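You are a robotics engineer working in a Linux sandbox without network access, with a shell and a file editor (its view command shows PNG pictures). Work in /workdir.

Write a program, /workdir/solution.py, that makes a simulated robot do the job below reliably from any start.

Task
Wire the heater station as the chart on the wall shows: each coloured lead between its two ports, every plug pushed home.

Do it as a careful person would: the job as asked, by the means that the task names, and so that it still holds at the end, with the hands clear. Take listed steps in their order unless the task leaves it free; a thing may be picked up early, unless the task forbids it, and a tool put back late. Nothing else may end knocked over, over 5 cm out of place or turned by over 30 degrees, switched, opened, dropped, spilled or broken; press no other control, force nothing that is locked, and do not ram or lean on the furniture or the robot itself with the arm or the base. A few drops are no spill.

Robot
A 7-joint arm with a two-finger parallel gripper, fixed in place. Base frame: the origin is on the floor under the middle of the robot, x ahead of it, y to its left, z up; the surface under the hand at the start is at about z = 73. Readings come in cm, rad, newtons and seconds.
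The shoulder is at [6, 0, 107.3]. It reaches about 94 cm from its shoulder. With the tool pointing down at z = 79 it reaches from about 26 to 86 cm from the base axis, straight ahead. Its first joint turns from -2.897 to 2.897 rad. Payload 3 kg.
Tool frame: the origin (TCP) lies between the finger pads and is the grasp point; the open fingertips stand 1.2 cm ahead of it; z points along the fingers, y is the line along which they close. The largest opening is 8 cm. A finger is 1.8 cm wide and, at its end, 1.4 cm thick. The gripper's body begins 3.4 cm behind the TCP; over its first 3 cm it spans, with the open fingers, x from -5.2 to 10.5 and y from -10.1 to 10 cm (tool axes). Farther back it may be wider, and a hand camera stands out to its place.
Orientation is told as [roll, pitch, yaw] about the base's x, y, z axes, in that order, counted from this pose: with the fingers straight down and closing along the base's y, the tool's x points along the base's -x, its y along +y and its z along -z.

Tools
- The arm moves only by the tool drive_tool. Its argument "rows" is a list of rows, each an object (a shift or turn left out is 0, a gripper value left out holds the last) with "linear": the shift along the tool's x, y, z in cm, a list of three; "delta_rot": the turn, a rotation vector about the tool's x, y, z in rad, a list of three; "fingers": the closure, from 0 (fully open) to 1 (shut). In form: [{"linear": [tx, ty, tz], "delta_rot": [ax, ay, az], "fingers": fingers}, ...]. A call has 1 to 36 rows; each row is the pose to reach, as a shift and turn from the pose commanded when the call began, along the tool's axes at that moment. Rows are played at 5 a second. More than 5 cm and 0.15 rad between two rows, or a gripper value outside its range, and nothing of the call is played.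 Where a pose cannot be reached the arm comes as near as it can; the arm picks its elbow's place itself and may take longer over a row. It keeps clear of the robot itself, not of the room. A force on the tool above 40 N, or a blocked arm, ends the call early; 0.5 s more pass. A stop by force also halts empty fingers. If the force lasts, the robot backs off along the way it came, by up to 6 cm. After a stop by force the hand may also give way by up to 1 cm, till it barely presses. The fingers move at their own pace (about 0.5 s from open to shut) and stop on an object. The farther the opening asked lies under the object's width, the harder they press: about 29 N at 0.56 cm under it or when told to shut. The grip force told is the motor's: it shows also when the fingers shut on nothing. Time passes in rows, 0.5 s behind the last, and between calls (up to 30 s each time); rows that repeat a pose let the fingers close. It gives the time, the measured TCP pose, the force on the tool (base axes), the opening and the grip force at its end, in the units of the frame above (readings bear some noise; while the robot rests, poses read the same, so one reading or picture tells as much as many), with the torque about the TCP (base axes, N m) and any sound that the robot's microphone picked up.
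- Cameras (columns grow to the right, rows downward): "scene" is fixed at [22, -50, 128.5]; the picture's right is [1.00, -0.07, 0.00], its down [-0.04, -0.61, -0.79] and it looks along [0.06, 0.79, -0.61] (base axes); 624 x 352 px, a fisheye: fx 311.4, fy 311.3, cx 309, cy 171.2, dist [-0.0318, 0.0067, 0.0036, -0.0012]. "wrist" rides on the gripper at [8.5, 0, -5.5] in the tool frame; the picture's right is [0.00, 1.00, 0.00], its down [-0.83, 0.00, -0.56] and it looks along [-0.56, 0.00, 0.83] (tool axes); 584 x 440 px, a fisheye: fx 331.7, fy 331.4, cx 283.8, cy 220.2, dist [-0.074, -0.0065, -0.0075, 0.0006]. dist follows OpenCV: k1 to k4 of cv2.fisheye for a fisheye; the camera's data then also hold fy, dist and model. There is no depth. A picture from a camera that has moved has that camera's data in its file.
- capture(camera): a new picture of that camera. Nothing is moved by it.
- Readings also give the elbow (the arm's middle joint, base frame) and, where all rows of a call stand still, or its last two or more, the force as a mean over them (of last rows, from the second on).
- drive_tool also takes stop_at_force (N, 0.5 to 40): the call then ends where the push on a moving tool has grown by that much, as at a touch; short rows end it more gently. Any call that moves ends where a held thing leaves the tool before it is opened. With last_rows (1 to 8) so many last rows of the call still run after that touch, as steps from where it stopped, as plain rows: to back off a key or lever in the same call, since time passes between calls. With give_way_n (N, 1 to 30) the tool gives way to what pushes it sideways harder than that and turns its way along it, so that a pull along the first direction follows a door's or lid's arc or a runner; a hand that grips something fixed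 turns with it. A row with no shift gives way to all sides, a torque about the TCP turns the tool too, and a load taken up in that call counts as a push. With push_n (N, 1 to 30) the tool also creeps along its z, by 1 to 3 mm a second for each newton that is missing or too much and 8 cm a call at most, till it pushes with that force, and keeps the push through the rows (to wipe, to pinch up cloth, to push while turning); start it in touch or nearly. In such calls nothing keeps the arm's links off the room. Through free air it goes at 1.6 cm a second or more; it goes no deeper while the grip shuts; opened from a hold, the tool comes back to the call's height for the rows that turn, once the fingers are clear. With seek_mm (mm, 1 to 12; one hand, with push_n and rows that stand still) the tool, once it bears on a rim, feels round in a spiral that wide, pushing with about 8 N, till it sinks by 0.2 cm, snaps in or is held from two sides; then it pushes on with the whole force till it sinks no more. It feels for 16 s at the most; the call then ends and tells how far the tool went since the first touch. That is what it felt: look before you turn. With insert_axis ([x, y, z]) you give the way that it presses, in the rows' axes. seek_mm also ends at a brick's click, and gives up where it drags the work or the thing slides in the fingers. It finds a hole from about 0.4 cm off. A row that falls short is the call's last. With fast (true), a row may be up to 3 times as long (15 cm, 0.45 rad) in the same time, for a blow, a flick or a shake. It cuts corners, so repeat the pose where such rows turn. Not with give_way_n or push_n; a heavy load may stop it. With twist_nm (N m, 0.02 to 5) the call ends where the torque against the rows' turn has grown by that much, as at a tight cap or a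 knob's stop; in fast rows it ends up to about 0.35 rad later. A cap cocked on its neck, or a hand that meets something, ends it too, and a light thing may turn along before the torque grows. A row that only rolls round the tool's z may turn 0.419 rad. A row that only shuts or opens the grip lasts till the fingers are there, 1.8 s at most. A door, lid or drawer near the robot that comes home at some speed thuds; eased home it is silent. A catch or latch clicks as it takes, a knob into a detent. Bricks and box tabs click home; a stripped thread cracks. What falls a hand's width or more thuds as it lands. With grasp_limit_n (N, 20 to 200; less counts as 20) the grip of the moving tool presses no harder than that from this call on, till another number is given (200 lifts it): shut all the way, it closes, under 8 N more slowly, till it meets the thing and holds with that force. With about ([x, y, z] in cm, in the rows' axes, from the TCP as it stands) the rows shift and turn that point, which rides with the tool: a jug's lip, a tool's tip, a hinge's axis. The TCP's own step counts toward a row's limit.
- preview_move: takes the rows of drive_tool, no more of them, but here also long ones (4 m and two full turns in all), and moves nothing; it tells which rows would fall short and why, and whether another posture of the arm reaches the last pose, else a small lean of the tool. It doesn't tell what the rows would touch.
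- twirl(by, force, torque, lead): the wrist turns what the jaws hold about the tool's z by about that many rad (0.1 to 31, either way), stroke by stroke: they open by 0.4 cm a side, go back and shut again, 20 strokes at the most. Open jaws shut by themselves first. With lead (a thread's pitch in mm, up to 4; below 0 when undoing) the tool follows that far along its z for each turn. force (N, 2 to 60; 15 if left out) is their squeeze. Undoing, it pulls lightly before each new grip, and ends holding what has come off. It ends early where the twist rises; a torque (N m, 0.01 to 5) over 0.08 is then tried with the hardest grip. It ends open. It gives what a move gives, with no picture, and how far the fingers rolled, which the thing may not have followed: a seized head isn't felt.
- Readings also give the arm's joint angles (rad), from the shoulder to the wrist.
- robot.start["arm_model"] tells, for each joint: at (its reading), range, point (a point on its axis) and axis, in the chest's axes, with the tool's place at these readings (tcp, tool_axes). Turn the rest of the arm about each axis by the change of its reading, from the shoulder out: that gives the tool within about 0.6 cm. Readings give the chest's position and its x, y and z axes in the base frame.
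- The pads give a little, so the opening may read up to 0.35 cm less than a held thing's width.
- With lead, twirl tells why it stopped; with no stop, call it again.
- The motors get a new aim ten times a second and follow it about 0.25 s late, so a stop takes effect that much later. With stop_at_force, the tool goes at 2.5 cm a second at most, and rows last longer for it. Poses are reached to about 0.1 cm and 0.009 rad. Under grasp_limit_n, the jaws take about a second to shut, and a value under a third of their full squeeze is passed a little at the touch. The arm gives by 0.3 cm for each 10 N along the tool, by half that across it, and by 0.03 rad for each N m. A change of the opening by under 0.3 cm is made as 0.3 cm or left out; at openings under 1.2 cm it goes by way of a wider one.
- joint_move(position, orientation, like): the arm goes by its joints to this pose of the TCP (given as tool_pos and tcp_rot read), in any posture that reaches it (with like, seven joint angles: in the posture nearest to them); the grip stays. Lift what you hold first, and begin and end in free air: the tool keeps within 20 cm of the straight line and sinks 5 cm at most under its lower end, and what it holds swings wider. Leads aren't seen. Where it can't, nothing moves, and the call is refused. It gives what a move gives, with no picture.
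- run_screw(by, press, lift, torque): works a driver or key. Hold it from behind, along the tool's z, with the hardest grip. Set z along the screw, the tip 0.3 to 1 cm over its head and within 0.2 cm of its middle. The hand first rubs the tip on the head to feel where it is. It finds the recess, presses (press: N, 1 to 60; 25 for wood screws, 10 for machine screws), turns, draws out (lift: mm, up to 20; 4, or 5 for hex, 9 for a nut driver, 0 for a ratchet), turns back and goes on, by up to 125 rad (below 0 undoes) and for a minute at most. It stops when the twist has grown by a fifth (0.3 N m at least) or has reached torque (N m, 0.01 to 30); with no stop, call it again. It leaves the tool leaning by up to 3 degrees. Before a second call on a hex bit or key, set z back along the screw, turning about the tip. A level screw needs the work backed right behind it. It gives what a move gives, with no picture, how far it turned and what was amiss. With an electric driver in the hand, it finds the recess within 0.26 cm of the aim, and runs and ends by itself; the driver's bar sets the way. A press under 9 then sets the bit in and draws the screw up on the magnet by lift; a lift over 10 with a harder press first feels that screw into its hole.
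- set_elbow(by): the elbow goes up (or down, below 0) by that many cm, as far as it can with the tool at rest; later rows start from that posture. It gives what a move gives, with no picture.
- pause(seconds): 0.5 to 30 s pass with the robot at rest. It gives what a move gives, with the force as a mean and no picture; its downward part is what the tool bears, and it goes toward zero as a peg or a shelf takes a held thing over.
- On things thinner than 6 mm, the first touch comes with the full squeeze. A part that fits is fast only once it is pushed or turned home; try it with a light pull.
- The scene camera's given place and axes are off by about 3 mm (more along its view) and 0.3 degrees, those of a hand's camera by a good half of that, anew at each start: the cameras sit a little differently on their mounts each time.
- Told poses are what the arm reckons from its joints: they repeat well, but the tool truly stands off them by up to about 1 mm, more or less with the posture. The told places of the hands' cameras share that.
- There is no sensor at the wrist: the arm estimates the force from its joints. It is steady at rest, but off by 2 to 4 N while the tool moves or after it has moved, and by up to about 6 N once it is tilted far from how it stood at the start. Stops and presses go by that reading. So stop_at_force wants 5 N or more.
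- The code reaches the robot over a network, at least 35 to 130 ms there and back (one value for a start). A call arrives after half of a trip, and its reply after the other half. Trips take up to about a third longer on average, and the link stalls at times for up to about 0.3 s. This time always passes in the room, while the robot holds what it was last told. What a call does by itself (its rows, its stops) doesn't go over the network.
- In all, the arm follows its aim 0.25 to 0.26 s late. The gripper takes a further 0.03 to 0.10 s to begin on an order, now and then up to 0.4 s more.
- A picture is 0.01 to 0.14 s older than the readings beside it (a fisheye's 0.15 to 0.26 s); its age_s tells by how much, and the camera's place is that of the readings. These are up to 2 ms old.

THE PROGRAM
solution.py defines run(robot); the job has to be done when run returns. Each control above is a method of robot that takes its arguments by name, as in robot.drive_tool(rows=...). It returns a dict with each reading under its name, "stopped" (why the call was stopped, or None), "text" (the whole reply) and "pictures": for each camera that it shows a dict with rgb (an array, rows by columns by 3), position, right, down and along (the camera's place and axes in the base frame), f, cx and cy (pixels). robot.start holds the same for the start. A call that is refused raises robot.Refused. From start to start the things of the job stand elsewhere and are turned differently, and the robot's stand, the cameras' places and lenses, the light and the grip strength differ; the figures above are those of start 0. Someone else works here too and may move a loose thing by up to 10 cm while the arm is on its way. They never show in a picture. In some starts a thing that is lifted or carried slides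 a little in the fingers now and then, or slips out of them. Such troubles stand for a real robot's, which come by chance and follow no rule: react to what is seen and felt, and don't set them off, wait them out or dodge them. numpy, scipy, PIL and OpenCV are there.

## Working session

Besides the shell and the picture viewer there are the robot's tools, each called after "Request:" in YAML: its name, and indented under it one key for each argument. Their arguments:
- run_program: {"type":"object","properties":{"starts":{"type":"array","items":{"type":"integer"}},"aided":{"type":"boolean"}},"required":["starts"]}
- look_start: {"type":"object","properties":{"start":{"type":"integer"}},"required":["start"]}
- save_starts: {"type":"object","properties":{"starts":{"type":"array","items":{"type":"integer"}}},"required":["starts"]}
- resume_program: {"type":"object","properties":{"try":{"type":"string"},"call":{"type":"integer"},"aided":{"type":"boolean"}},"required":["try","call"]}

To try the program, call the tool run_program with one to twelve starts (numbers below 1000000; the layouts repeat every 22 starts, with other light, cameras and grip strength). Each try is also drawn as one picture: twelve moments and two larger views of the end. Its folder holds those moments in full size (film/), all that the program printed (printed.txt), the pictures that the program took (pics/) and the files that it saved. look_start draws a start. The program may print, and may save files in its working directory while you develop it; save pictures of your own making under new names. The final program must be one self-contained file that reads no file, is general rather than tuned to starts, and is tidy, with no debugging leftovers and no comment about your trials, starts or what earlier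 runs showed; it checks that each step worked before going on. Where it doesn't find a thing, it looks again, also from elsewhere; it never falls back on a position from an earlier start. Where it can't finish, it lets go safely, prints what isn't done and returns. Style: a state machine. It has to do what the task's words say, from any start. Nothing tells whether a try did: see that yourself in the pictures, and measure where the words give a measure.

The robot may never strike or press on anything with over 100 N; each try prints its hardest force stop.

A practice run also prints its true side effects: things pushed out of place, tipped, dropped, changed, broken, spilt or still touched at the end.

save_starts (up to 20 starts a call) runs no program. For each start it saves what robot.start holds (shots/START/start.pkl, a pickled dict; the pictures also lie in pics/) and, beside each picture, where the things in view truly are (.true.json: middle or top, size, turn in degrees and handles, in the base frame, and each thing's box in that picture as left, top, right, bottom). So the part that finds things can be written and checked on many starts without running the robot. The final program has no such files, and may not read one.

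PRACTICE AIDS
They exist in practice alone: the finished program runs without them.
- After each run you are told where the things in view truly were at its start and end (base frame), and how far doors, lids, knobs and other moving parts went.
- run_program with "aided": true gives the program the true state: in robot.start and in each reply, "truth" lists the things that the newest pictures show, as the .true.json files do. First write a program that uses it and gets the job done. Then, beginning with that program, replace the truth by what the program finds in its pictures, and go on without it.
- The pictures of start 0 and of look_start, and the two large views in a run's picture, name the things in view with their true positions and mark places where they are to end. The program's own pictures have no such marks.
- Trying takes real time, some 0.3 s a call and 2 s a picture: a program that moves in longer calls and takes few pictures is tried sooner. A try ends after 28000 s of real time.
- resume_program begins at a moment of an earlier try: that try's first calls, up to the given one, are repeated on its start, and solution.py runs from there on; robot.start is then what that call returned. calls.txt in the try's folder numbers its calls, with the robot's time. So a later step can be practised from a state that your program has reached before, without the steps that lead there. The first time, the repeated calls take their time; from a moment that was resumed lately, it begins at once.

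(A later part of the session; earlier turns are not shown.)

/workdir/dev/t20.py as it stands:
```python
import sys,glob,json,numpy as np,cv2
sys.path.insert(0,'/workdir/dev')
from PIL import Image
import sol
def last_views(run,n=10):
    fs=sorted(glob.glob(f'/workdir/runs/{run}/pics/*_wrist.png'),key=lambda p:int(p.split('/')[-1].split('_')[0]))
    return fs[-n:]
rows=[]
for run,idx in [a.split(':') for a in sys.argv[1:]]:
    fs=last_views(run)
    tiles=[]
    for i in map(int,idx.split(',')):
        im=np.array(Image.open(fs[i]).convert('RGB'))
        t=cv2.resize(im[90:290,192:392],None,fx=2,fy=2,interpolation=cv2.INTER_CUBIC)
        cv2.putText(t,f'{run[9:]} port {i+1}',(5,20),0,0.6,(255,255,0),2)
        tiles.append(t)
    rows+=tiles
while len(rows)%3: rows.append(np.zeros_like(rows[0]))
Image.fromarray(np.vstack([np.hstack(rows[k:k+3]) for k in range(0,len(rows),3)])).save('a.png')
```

Request:
run_program:
  starts: [3302,3325,3348,3371,3394,3417,3440,3463,3486,3509,3532,3555]

```text
start 3302: the program ran to its end; ended at 1330 s after 741 calls; force stops 0; side effects: none; picture: runs/033_start3302/film.png
truly, at the start (base frame, cm): red lead middle [77.2, -30.9, 73.3]; red plug middle [71.9, -19.9, 73.8], turned 32.0 degrees; red plug middle [75.7, -17.0, 73.8], turned -63.0 degrees; yellow lead middle [59.1, -50.6, 73.3]; yellow plug middle [63.0, -40.8, 73.6], turned -97.0 degrees; yellow plug middle [66.9, -43.5, 73.6], turned 172.0 degrees; blue lead middle [74.5, 11.5, 73.4]; blue plug middle [67.9, -0.3, 73.8], turned -38.0 degrees; blue plug middle [72.3, -2.1, 73.8], turned -33.0 degrees; green lead middle [68.1, 19.6, 73.3]; green plug middle [65.0, 9.5, 73.6], turned -127.0 degrees; green plug middle [69.8, 9.2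, 73.6], turned -83.0 degrees; white lead middle [52.6, -0.4, 73.3]; white plug middle [53.4, -16.2, 73.7], turned -150.0 degrees; white plug middle [58.1, -15.2, 73.7], turned 4.0 degrees
truly, at the end (base frame, cm): red lead middle [68.9, 12.6, 75.8]; red plug middle [79.3, 23.9, 77.2], turned 91.0 degrees; red plug middle [79.3, 1.6, 77.2], turned 90.0 degrees; yellow lead middle [75.1, 14.3, 74.9]; yellow plug middle [78.5, 6.8, 77.2], turned 91.0 degrees; yellow plug middle [78.5, 17.9, 77.2], turned -88.0 degrees; blue lead middle [67.3, -20.4, 74.7]; blue plug middle [79.3, -31.1, 77.2], turned -90.0 degrees; blue plug middle [79.3, -8.8, 77.2], turned 89.0 degrees; green lead middle [68.7, -19.6, 75.1]; green plug middle [78.5, -25.1, 77.2], turned -89.0 degrees; green plug middle [78.5, -14.0, 77.2], turned -88.0 degrees; white lead middle [68.0, -23.0, 74.9]; white plug middle [78.3, -3.6, 77.2], turned -91.0 degrees; white plug middle [78.3, -42.1, 77.2], turned -90.0 degrees
truly, parts that move: brown mailer left inner wall turns from 90 (shut) to 0 (open) degrees: 0 at the start, 0 to 0 on the way, 0 at the end
The chart shows, from left to right: red, yellow, yellow, red, white, blue, green, green, blue, white
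All leads are wired as the chart shows.

start 3325: the program ran to its end; ended at 1633 s after 918 calls; force stops 0; side effects: none; picture: runs/033_start3325/film.png
truly, at the start (base frame, cm): red lead middle [71.4, -19.0, 73.3]; red plug middle [73.5, -5.3, 73.8], turned -28.0 degrees; red plug middle [78.0, -6.9, 73.8], turned -53.0 degrees; yellow lead middle [57.3, -37.9, 73.3]; yellow plug middle [55.3, -27.5, 73.6], turned -65.0 degrees; yellow plug middle [60.1, -27.7, 73.6], turned -155.0 degrees; blue lead middle [74.6, 22.7, 73.3]; blue plug middle [69.5, 10.1, 73.8], turned 177.0 degrees; blue plug middle [74.1, 8.8, 73.8], turned -21.0 degrees; green lead middle [66.8, 45.5, 73.3]; green plug middle [65.5, 35.0, 73.6], turned -132.0 degrees; green plug middle [70.3, 35.5, 73.6], turned -139.0 degrees; white lead middle [50.9, 3.0, 73.3]; white plug middle [57.0, -11.6, 73.7], turned -130.0 degrees; white plug middle [61.1, -9.1, 73.7], turned 24.0 degrees
truly, at the end (base frame, cm): red lead middle [73.5, 18.6, 74.6]; red plug middle [79.3, 28.9, 77.2], turned 89.0 degrees; red plug middle [79.3, 6.6, 77.2], turned 89.0 degrees; yellow lead middle [75.2, 19.3, 75.4]; yellow plug middle [78.5, 11.8, 77.2], turned -91.0 degrees; yellow plug middle [78.5, 22.9, 77.2], turned 91.0 degrees; blue lead middle [68.2, -15.8, 76.1]; blue plug middle [79.3, -3.8, 77.2], turned -90.0 degrees; blue plug middle [79.3, -26.1, 77.2], turned 90.0 degrees; green lead middle [69.2, -14.2, 76.0]; green plug middle [78.5, -9.0, 77.2], turned 90.0 degrees; green plug middle [78.5, -20.1, 77.2], turned 90.0 degrees; white lead middle [66.8, -18.0, 74.5]; white plug middle [78.3, -37.1, 77.2], turned -93.0 degrees; white plug middle [78.3, 1.4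, 77.2], turned 86.0 degrees
truly, parts that move: brown mailer left inner wall turns from 90 (shut) to 0 (open) degrees: 0 at the start, 0 to 0 on the way, 0 at the end; brown mailer left outer wall turns from 90 (shut) to 0 (open) degrees: 0 at the start, 0 to 0 on the way, 0 at the end; brown mailer left back ear turns from 90 (shut) to 0 (open) degrees: 0 at the start, 0 to 0 on the way, 0 at the end
The chart shows, from left to right: red, yellow, yellow, red, white, blue, green, green, blue, white
The red lead is not as it was seen from above.
All leads are wired as the chart shows.

start 3348: the program ran to its end; ended at 1461 s after 829 calls; force stops 0; side effects: none; picture: runs/033_start3348/film.png
truly, at the start (base frame, cm): red lead middle [72.8, -28.7, 73.3]; red plug middle [69.8, -15.3, 73.8], turned -7.0 degrees; red plug middle [74.6, -15.0, 73.8], turned -32.0 degrees; yellow lead middle [59.3, -43.4, 73.3]; yellow plug middle [52.5, -35.3, 73.6], turned -35.0 degrees; yellow plug middle [56.7, -33.1, 73.6], turned -125.0 degrees; blue lead middle [63.8, 15.5, 73.3]; blue plug middle [66.0, 1.9, 73.8], turned -108.0 degrees; blue plug middle [70.5, 3.4, 73.8], turned -143.0 degrees; green lead middle [60.8, 19.6, 73.6]; green plug middle [52.5, 14.0, 73.6], turned 154.0 degrees; green plug middle [56.5, 9.1, 73.7], turned -11.0 degrees; white lead middle [56.7, -0.3, 73.3]; white plug middle [50.3, -15.1, 73.7], turned -165.0 degrees; white plug middle [55.0, -14.8, 73.7], turned -1.0 degrees
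truly, at the end (base frame, cm): red lead middle [72.1, 7.6, 74.6]; red plug middle [79.3, -3.4, 77.2], turned -90.0 degrees; red plug middle [79.3, 18.9, 77.2], turned -95.0 degrees; yellow lead middle [75.1, 9.3, 74.8]; yellow plug middle [78.5, 1.8, 77.2], turned 91.0 degrees; yellow plug middle [78.5, 12.9, 77.2], turned -89.0 degrees; blue lead middle [75.4, -21.7, 77.3]; blue plug middle [79.3, -36.1, 77.2], turned -90.0 degrees; blue plug middle [79.3, -13.8, 77.2], turned -90.0 degrees; green lead middle [68.8, -24.2, 75.0]; green plug middle [78.5, -30.1, 77.2], turned -89.0 degrees; green plug middle [78.5, -19.0, 77.2], turned 89.0 degrees; white lead middle [68.3, -26.9, 74.6]; white plug middle [78.3, -8.6, 77.2], turned -90.0 degrees; white plug middle [78.3, -47.1, 77.2], turned -89.0 degrees
truly, parts that move: brown mailer left inner wall turns from 90 (shut) to 0 (open) degrees: 0 at the start, 0 to 0 on the way, 0 at the end; brown mailer left wall top turns from 90 (shut) to 0 (open) degrees: 0 at the start, 0 to 0 on the way, 0 at the end
The chart shows, from left to right: red, yellow, yellow, red, white, blue, green, green, blue, white
All leads are wired as the chart shows.

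start 3371: the program ran to its end; ended at 1527 s after 871 calls; force stops 0; side effects: none; picture: runs/033_start3371/film.png
truly, at the start (base frame, cm): red lead middle [69.5, -30.9, 73.3]; red plug middle [68.4, -16.9, 73.8], turned -16.0 degrees; red plug middle [73.0, -17.9, 73.8], turned -95.0 degrees; yellow lead middle [67.9, -45.9, 73.3]; yellow plug middle [64.8, -35.8, 73.6], turned -69.0 degrees; yellow plug middle [69.6, -35.5, 73.6], turned -148.0 degrees; blue lead middle [70.7, 7.7, 73.4]; blue plug middle [70.5, -5.7, 73.8], turned -170.0 degrees; blue plug middle [74.8, -5.9, 73.8], turned -169.0 degrees; green lead middle [52.0, 21.8, 73.3]; green plug middle [54.9, 11.6, 73.6], turned -108.0 degrees; green plug middle [59.1, 13.9, 73.6], turned -116.0 degrees; white lead middle [60.8, 1.8, 73.4]; white plug middle [49.9, -9.8, 73.7], turned -36.0 degrees; white plug middle [53.9, -12.3, 73.7], turned -36.0 degrees
truly, at the end (base frame, cm): red lead middle [68.3, 13.3, 76.2]; red plug middle [79.3, 23.9, 77.2], turned 90.0 degrees; red plug middle [79.3, 1.6, 77.2], turned -89.0 degrees; yellow lead middle [68.9, 12.1, 74.9]; yellow plug middle [78.5, 17.9, 77.2], turned 89.0 degrees; yellow plug middle [78.5, 6.8, 77.2], turned 90.0 degrees; blue lead middle [67.4, -20.2, 74.6]; blue plug middle [79.3, -31.1, 77.2], turned -90.0 degrees; blue plug middle [79.3, -8.8, 77.2], turned 89.0 degrees; green lead middle [68.7, -19.7, 75.1]; green plug middle [78.5, -25.1, 77.2], turned -88.0 degrees; green plug middle [78.5, -14.0, 77.2], turned -85.0 degrees; white lead middle [67.7, -23.3, 74.9]; white plug middle [78.3, -3.6, 77.2], turned -90.0 degrees; white plug middle [78.3, -42.1, 77.2], turned 89.0 degrees
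truly, parts that move: brown mailer left inner wall turns from 90 (shut) to 0 (open) degrees: 0 at the start, 0 to 0 on the way, 0 at the end
The chart shows, from left to right: red, yellow, yellow, red, white, blue, green, green, blue, white
All leads are wired as the chart shows.

start 3394: the program ran to its end; ended at 1480 s after 844 calls; force stops 0; side effects: none; picture: runs/033_start3394/film.png
truly, at the start (base frame, cm): red lead middle [63.8, -27.0, 73.3]; red plug middle [68.4, -14.0, 73.8], turned -38.0 degrees; red plug middle [72.6, -16.4, 73.8], turned -64.0 degrees; yellow lead middle [53.5, -27.6, 73.3]; yellow plug middle [47.4, -18.9, 73.6], turned -41.0 degrees; yellow plug middle [51.9, -17.1, 73.6], turned -130.0 degrees; blue lead middle [75.8, 16.5, 73.3]; blue plug middle [70.5, 4.0, 73.8], turned 177.0 degrees; blue plug middle [75.0, 2.6, 73.8], turned -23.0 degrees; green lead middle [59.8, 36.7, 73.3]; green plug middle [55.0, 27.3, 73.6], turned -151.0 degrees; green plug middle [59.7, 26.1, 73.6], turned -159.0 degrees; white lead middle [57.3, 6.0, 73.3]; white plug middle [53.0, -9.2, 73.7], turned -169.0 degrees; white plug middle [57.8, -9.8, 73.7], turned -15.0 degrees
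truly, at the end (base frame, cm): red lead middle [72.8, 19.1, 74.5]; red plug middle [79.3, 6.6, 77.2], turned -90.0 degrees; red plug middle [79.3, 28.9, 77.2], turned 115.0 degrees; yellow lead middle [75.2, 19.3, 74.9]; yellow plug middle [78.5, 11.8, 77.2], turned -96.0 degrees; yellow plug middle [78.5, 22.9, 77.2], turned -93.0 degrees; blue lead middle [67.8, -14.4, 75.2]; blue plug middle [79.3, -3.8, 77.2], turned 90.0 degrees; blue plug middle [79.3, -26.1, 77.2], turned -90.0 degrees; green lead middle [68.8, -13.8, 75.9]; green plug middle [78.5, -9.0, 77.2], turned 90.0 degrees; green plug middle [78.5, -20.1, 77.2], turned 90.0 degrees; white lead middle [67.5, -17.5, 74.4]; white plug middle [78.3, 1.4, 77.2], turned -93.0 degrees; white plug middle [78.3, -37.1, 77.2], turned 88.0 degrees
truly, parts that move: brown mailer left inner wall turns from 90 (shut) to 0 (open) degrees: 0 at the start, 0 to 0 on the way, 0 at the end; brown mailer left wall top turns from 90 (shut) to 0 (open) degrees: 0 at the start, 0 to 0 on the way, 0 at the end; brown mailer left front ear turns from 90 (shut) to 0 (open) degrees: -0 at the start, -0 to -0 on the way, -0 at the end
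The chart shows, from left to right: red, yellow, yellow, red, white, blue, green, green, blue, white
The blue lead is not as it was seen from above.
All leads are wired as the chart shows.

start 3417: the program ran to its end; ended at 1577 s after 910 calls; force stops 0; side effects: none; picture: runs/033_start3417/film.png
truly, at the start (base frame, cm): red lead middle [77.4, -33.9, 73.3]; red plug middle [72.7, -22.6, 73.8], turned 30.0 degrees; red plug middle [76.5, -19.9, 73.8], turned -128.0 degrees; yellow lead middle [49.8, -32.9, 73.3]; yellow plug middle [51.2, -22.4, 73.6], turned -84.0 degrees; yellow plug middle [55.7, -24.2, 73.6], turned -174.0 degrees; blue lead middle [68.4, 6.3, 73.4]; blue plug middle [67.6, -7.5, 73.8], turned -174.0 degrees; blue plug middle [72.4, -7.0, 73.8], turned -172.0 degrees; green lead middle [66.7, 36.5, 73.3]; green plug middle [59.9, 28.3, 73.6], turned -164.0 degrees; green plug middle [64.2, 26.2, 73.6], turned -172.0 degrees; white lead middle [62.8, 7.0, 73.4]; white plug middle [50.7, -3.3, 73.7], turned -40.0 degrees; white plug middle [54.6, -6.2, 73.7], turned -37.0 degrees
truly, at the end (base frame, cm): red lead middle [67.9, 15.2, 75.5]; red plug middle [79.3, 6.6, 77.2], turned 79.0 degrees; red plug middle [79.3, 28.9, 77.2], turned 87.0 degrees; yellow lead middle [68.8, 17.3, 75.1]; yellow plug middle [78.5, 22.9, 77.2], turned 89.0 degrees; yellow plug middle [78.5, 11.8, 77.2], turned 91.0 degrees; blue lead middle [67.3, -15.1, 74.7]; blue plug middle [79.3, -26.1, 77.2], turned -90.0 degrees; blue plug middle [79.3, -3.8, 77.2], turned 92.0 degrees; green lead middle [69.0, -13.9, 76.0]; green plug middle [78.5, -20.1, 77.2], turned 87.0 degrees; white lead middle [66.8, -17.9, 74.6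]; white plug middle [78.3, -37.1, 77.2], turned -94.0 degrees; white plug middle [78.3, 1.4, 77.2], turned -93.0 degrees
truly, parts that move: brown mailer left inner wall turns from 90 (shut) to 0 (open) degrees: 0 at the start, 0 to 0 on the way, 0 at the end
The chart shows, from left to right: red, yellow, yellow, red, white, blue, green, green, blue, white
Something is in the way of the fingers at the red lead.
All leads are wired as the chart shows.

start 3440: the program ran to its end; ended at 1420 s after 804 calls; force stops 0; side effects: none; picture: runs/033_start3440/film.png
truly, at the start (base frame, cm): red lead middle [73.2, -31.6, 73.3]; red plug middle [67.9, -18.9, 73.8], turned 3.0 degrees; red plug middle [72.5, -17.8, 73.8], turned -21.0 degrees; yellow lead middle [61.6, -35.6, 73.3]; yellow plug middle [58.9, -25.3, 73.6], turned -61.0 degrees; yellow plug middle [63.7, -25.2, 73.6], turned -151.0 degrees; blue lead middle [74.7, 27.0, 73.3]; blue plug middle [69.2, 14.4, 73.8], turned -163.0 degrees; blue plug middle [73.9, 13.3, 73.8], turned -30.0 degrees; green lead middle [65.1, 37.4, 73.3]; green plug middle [60.1, 28.0, 73.6], turned -153.0 degrees; green plug middle [64.8, 26.8, 73.6], turned -160.0 degrees; white lead middle [51.6, 14.0, 73.3]; white plug middle [49.4, -1.7, 73.7], turned -161.0 degrees; white plug middle [54.2, -1.6, 73.7], turned -7.0 degrees
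truly, at the end (base frame, cm): red lead middle [67.5, 18.4, 75.2]; red plug middle [79.3, 6.6, 77.2], turned -90.0 degrees; red plug middle [79.3, 28.9, 77.2], turned -90.0 degrees; yellow lead middle [68.8, 17.2, 75.2]; yellow plug middle [78.5, 22.9, 77.2], turned 82.0 degrees; yellow plug middle [78.5, 11.8, 77.2], turned -92.0 degrees; blue lead middle [67.4, -15.7, 74.9]; blue plug middle [79.3, -26.1, 77.2], turned 90.0 degrees; blue plug middle [79.3, -3.8, 77.2], turned 90.0 degrees; green lead middle [68.8, -14.8, 75.0]; green plug middle [78.5, -20.1, 77.2], turned 80.0 degrees; green plug middle [78.5, -9.0, 77.2], turned -90.0 degrees; white lead middle [67.8, -18.1, 75.0]; white plug middle [78.3, 1.4, 77.2], turned -90.0 degrees; white plug middle [78.3, -37.1, 77.2], turned -96.0 degrees
truly, parts that move: brown mailer left inner wall turns from 90 (shut) to 0 (open) degrees: 0 at the start, 0 to 0 on the way, 0 at the end; brown mailer left front ear turns from 90 (shut) to 0 (open) degrees: -0 at the start, -0 to -0 on the way, -0 at the end; brown mailer left wall top turns from 90 (shut) to 0 (open) degrees: 0 at the start, 0 to 0 on the way, 0 at the end
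The chart shows, from left to right: red, yellow, yellow, red, white, blue, green, green, blue, white
All leads are wired as the chart shows.

start 3463: the program ran to its end; ended at 1510 s after 884 calls; force stops 0; side effects: none; picture: runs/033_start3463/film.png
truly, at the start (base frame, cm): red lead middle [70.9, -27.2, 73.3]; red plug middle [72.4, -13.5, 73.8], turned -26.0 degrees; red plug middle [77.0, -14.8, 73.8], turned -50.0 degrees; yellow lead middle [56.7, -48.1, 73.3]; yellow plug middle [60.5, -38.2, 73.6], turned -96.0 degrees; yellow plug middle [64.5, -40.9, 73.6], turned 173.0 degrees; blue lead middle [67.0, 14.2, 73.3]; blue plug middle [69.2, 0.6, 73.8], turned -130.0 degrees; blue plug middle [73.7, 2.2, 73.8], turned 2.0 degrees; green lead middle [45.5, 24.2, 73.3]; green plug middle [50.1, 14.6, 73.6], turned -99.0 degrees; green plug middle [53.8, 17.6, 73.6], turned -107.0 degrees; white lead middle [45.0, 3.5, 73.3]; white plug middle [47.4, -12.1, 73.7], turned -144.0 degrees; white plug middle [51.9, -10.6, 73.7], turned 10.0 degrees
truly, at the end (base frame, cm): red lead middle [71.2, 14.1, 75.7]; red plug middle [79.3, 23.9, 77.2], turned 85.0 degrees; red plug middle [79.3, 1.6, 77.2], turned -90.0 degrees; yellow lead middle [75.3, 14.1, 75.6]; yellow plug middle [78.5, 6.8, 77.2], turned -100.0 degrees; yellow plug middle [78.5, 17.9, 77.2], turned 91.0 degrees; blue lead middle [67.4, -20.1, 74.5]; blue plug middle [79.3, -31.1, 77.2], turned -90.0 degrees; blue plug middle [79.3, -8.8, 77.2], turned 81.0 degrees; green lead middle [69.5, -17.8, 76.3]; green plug middle [78.5, -14.0, 77.2], turned 91.0 degrees; green plug middle [78.5, -25.1, 77.2], turned 17.0 degrees; white lead middle [67.7, -23.2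, 74.7]; white plug middle [78.3, -3.6, 77.2], turned -90.0 degrees; white plug middle [78.3, -42.1, 77.2], turned -77.0 degrees
truly, parts that move: brown mailer left inner wall turns from 90 (shut) to 0 (open) degrees: 0 at the start, 0 to 0 on the way, 0 at the end; brown mailer left back ear turns from 90 (shut) to 0 (open) degrees: 0 at the start, 0 to 0 on the way, 0 at the end
The chart shows, from left to right: red, yellow, yellow, red, white, blue, green, green, blue, white
All leads are wired as the chart shows.

start 3486: the program ran to its end; ended at 1322 s after 749 calls; force stops 0; side effects: none; picture: runs/033_start3486/film.png
truly, at the start (base frame, cm): red lead middle [74.6, -13.7, 73.3]; red plug middle [68.0, -1.8, 73.8], turned 19.0 degrees; red plug middle [72.4, 0.1, 73.8], turned -15.0 degrees; yellow lead middle [40.5, -18.8, 73.3]; yellow plug middle [42.7, -8.4, 73.6], turned -87.0 degrees; yellow plug middle [47.0, -10.4, 73.6], turned -177.0 degrees; blue lead middle [74.7, 24.7, 73.3]; blue plug middle [66.9, 13.6, 73.8], turned 163.0 degrees; blue plug middle [71.0, 11.2, 73.8], turned -35.0 degrees; green lead middle [55.8, 41.0, 73.3]; green plug middle [56.2, 30.4, 73.6], turned -123.0 degrees; green plug middle [60.9, 31.7, 73.6], turned -130.0 degrees; white lead middle [63.9, 3.5, 73.3]; white plug middle [59.8, -10.0, 73.7], turned 157.0 degrees; white plug middle [63.8, -12.6, 73.7], turned -38.0 degrees
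truly, at the end (base frame, cm): red lead middle [67.4, 23.4, 75.4]; red plug middle [79.3, 33.9, 77.2], turned -89.0 degrees; yellow lead middle [68.9, 23.1, 75.7]; yellow plug middle [78.5, 16.8, 77.2], turned 95.0 degrees; yellow plug middle [78.5, 27.9, 77.2], turned -90.0 degrees; blue lead middle [67.7, -9.3, 74.8]; blue plug middle [79.3, 1.2, 77.2], turned 90.0 degrees; blue plug middle [79.3, -21.1, 77.2], turned 89.0 degrees; green lead middle [72.6, -7.2, 75.0]; green plug middle [78.5, -4.0, 77.2], turned 91.0 degrees; green plug middle [78.5, -15.1, 77.2], turned -88.0 degrees; white lead middle [66.7, -13.6, 75.0]; white plug middle [78.3, -32.1, 77.2], turned -91.0 degrees; white plug middle [78.3, 6.4, 77.2], turned 92.0 degrees
truly, parts that move: brown mailer left inner wall turns from 90 (shut) to 0 (open) degrees: 0 at the start, 0 to 0 on the way, 0 at the end; brown mailer left wall top turns from 90 (shut) to 0 (open) degrees: 0 at the start, 0 to 0 on the way, 0 at the end; brown mailer left outer wall turns from 90 (shut) to 0 (open) degrees: 0 at the start, 0 to 0 on the way, 0 at the end; brown mailer left front ear turns from 90 (shut) to 0 (open) degrees: -0 at the start, -0 to -0 on the way, -0 at the end
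The chart shows, from left to right: red, yellow, yellow, red, white, blue, green, green, blue, white
All leads are wired as the chart shows.

start 3509: the program ran to its end; ended at 1389 s after 794 calls; force stops 0; side effects: none; picture: runs/033_start3509/film.png
truly, at the start (base frame, cm): red lead middle [70.3, -32.0, 73.3]; red plug middle [70.7, -18.1, 73.8], turned -37.0 degrees; red plug middle [74.7, -20.6, 73.8], turned -159.0 degrees; yellow lead middle [65.7, -41.0, 73.3]; yellow plug middle [59.2, -32.7, 73.6], turned -45.0 degrees; yellow plug middle [63.5, -30.6, 73.6], turned -125.0 degrees; blue lead middle [66.0, 13.5, 73.3]; blue plug middle [68.3, -0.4, 73.8], turned -133.0 degrees; blue plug middle [72.2, 2.3, 73.8], turned 29.0 degrees; green lead middle [59.9, 21.8, 73.3]; green plug middle [58.4, 11.3, 73.6], turned -116.0 degrees; green plug middle [63.1, 11.7, 73.6], turned -108.0 degrees; white lead middle [52.2, 0.0, 73.3]; white plug middle [58.5, -14.5, 73.7], turned -130.0 degrees; white plug middle [62.5, -11.9, 73.7], turned 25.0 degrees
truly, at the end (base frame, cm): red lead middle [67.5, 13.0, 74.8]; red plug middle [79.3, 1.6, 77.2], turned 90.0 degrees; red plug middle [79.3, 23.9, 77.2], turned -89.0 degrees; yellow lead middle [68.8, 12.1, 75.0]; yellow plug middle [78.5, 17.9, 77.2], turned 93.0 degrees; yellow plug middle [78.5, 6.8, 77.2], turned 95.0 degrees; blue lead middle [75.1, -16.2, 76.7]; blue plug middle [79.3, -8.8, 77.2], turned 90.0 degrees; blue plug middle [79.3, -31.1, 77.2], turned 81.0 degrees; green lead middle [68.7, -19.4, 75.1]; green plug middle [78.5, -25.1, 77.2], turned 80.0 degrees; green plug middle [78.5, -14.0, 77.2], turned -66.0 degrees; white lead middle [66.8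, -22.9, 74.5]; white plug middle [78.3, -42.1, 77.2], turned -88.0 degrees; white plug middle [78.3, -3.6, 77.2], turned -86.0 degrees
truly, parts that move: brown mailer left inner wall turns from 90 (shut) to 0 (open) degrees: 0 at the start, 0 to 0 on the way, 0 at the end; brown mailer left wall top turns from 90 (shut) to 0 (open) degrees: 0 at the start, 0 to 0 on the way, 0 at the end; brown mailer left front ear turns from 90 (shut) to 0 (open) degrees: -0 at the start, -0 to -0 on the way, -0 at the end
The chart shows, from left to right: red, yellow, yellow, red, white, blue, green, green, blue, white
All leads are wired as the chart shows.

start 3532: the program ran to its end; ended at 1153 s after 700 calls; force stops 0; side effects: none; picture: runs/033_start3532/film.png
truly, at the start (base frame, cm): red lead middle [63.1, -20.8, 73.3]; red plug middle [66.3, -7.1, 73.8], turned -36.0 degrees; red plug middle [70.3, -9.7, 73.8], turned -92.0 degrees; yellow lead middle [60.3, -36.5, 73.3]; yellow plug middle [53.1, -28.8, 73.6], turned -39.0 degrees; yellow plug middle [57.2, -26.4, 73.6], turned -134.0 degrees; blue lead middle [69.8, 25.3, 73.3]; blue plug middle [65.5, 11.9, 73.8], turned -164.0 degrees; blue plug middle [70.2, 12.2, 73.8], turned -3.0 degrees; green lead middle [61.0, 39.8, 73.3]; green plug middle [63.2, 29.4, 73.6], turned -96.0 degrees; green plug middle [67.6, 31.5, 73.6], turned -39.0 degrees; white lead middle [49.6, -0.4, 73.3]; white plug middle [51.0, -16.1, 73.7], turned -148.0 degrees; white plug middle [55.6, -15.0, 73.7], turned 6.0 degrees
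truly, at the end (base frame, cm): red lead middle [67.4, 16.9, 74.7]; red plug middle [79.3, 28.9, 77.2], turned 90.0 degrees; red plug middle [79.3, 6.6, 77.2], turned -97.0 degrees; yellow lead middle [68.8, 17.2, 75.1]; yellow plug middle [78.5, 22.9, 77.2], turned 99.0 degrees; yellow plug middle [78.5, 11.8, 77.2], turned 92.0 degrees; blue lead middle [67.4, -14.0, 74.8]; blue plug middle [79.3, -26.1, 77.2], turned -83.0 degrees; blue plug middle [79.3, -3.8, 77.2], turned -51.0 degrees; green lead middle [68.7, -14.5, 75.0]; green plug middle [78.5, -20.1, 77.2], turned -82.0 degrees; green plug middle [78.5, -9.0, 77.1], turned 14.0 degrees; white lead middle [67.7, -18.0, 74.8]; white plug middle [78.3, 1.4, 77.2], turned -88.0 degrees; white plug middle [78.3, -37.1, 77.2], turned -88.0 degrees
truly, parts that move: brown mailer left inner wall turns from 90 (shut) to 0 (open) degrees: 0 at the start, 0 to 0 on the way, 0 at the end; brown mailer left wall top turns from 90 (shut) to 0 (open) degrees: 0 at the start, 0 to 0 on the way, 0 at the end
The chart shows, from left to right: red, yellow, yellow, red, white, blue, green, green, blue, white
All leads are wired as the chart shows.

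start 3555: the program ran to its end; ended at 1247 s after 725 calls; force stops 0; side effects: none; picture: runs/033_start3555/film.png
truly, at the start (base frame, cm): red lead middle [69.7, -31.7, 73.3]; red plug middle [65.1, -18.6, 73.8], turned 0.0 degrees; red plug middle [69.8, -17.8, 73.8], turned -25.0 degrees; yellow lead middle [53.8, -40.3, 73.3]; yellow plug middle [54.1, -29.7, 73.6], turned -77.0 degrees; yellow plug middle [58.8, -30.9, 73.6], turned -168.0 degrees; blue lead middle [61.7, 10.0, 73.3]; blue plug middle [67.1, -2.7, 73.8], turned -103.0 degrees; blue plug middle [71.1, -0.1, 73.8], turned 3.0 degrees; green lead middle [45.3, 20.0, 73.3]; green plug middle [48.3, 9.8, 73.6], turned -92.0 degrees; green plug middle [52.5, 12.2, 73.6], turned -23.0 degrees; white lead middle [55.7, -0.4, 73.3]; white plug middle [55.3, -16.5, 73.7], turned -147.0 degrees; white plug middle [59.7, -14.6, 73.7], turned 18.0 degrees
truly, at the end (base frame, cm): red lead middle [70.8, 13.1, 75.5]; red plug middle [79.3, 1.6, 77.2], turned -90.0 degrees; red plug middle [79.3, 23.9, 77.2], turned 112.0 degrees; yellow lead middle [68.8, 12.3, 75.0]; yellow plug middle [78.5, 17.9, 77.2], turned 91.0 degrees; yellow plug middle [78.5, 6.8, 77.2], turned -95.0 degrees; blue lead middle [67.3, -20.2, 74.7]; blue plug middle [79.3, -31.1, 77.2], turned -90.0 degrees; blue plug middle [79.3, -8.8, 77.2], turned 92.0 degrees; green lead middle [75.1, -17.8, 74.8]; green plug middle [78.5, -14.0, 77.2], turned 89.0 degrees; green plug middle [78.5, -25.1, 77.2], turned -85.0 degrees; white lead middle [66.7, -22.3, 74.6]; white plug middle [78.3, -42.1, 77.2], turned 90.0 degrees; white plug middle [78.3, -3.6, 77.2], turned 72.0 degrees
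truly, parts that move: brown mailer left inner wall turns from 90 (shut) to 0 (open) degrees: 0 at the start, 0 to 0 on the way, 0 at the end
The chart shows, from left to right: red, yellow, yellow, red, white, blue, green, green, blue, white
All leads are wired as the chart shows.
```

```bash
cd /workdir/dev; python t20.py 033_start3417:6,7,5 033_start3486:3,0,2
```

```text
(no output)
```

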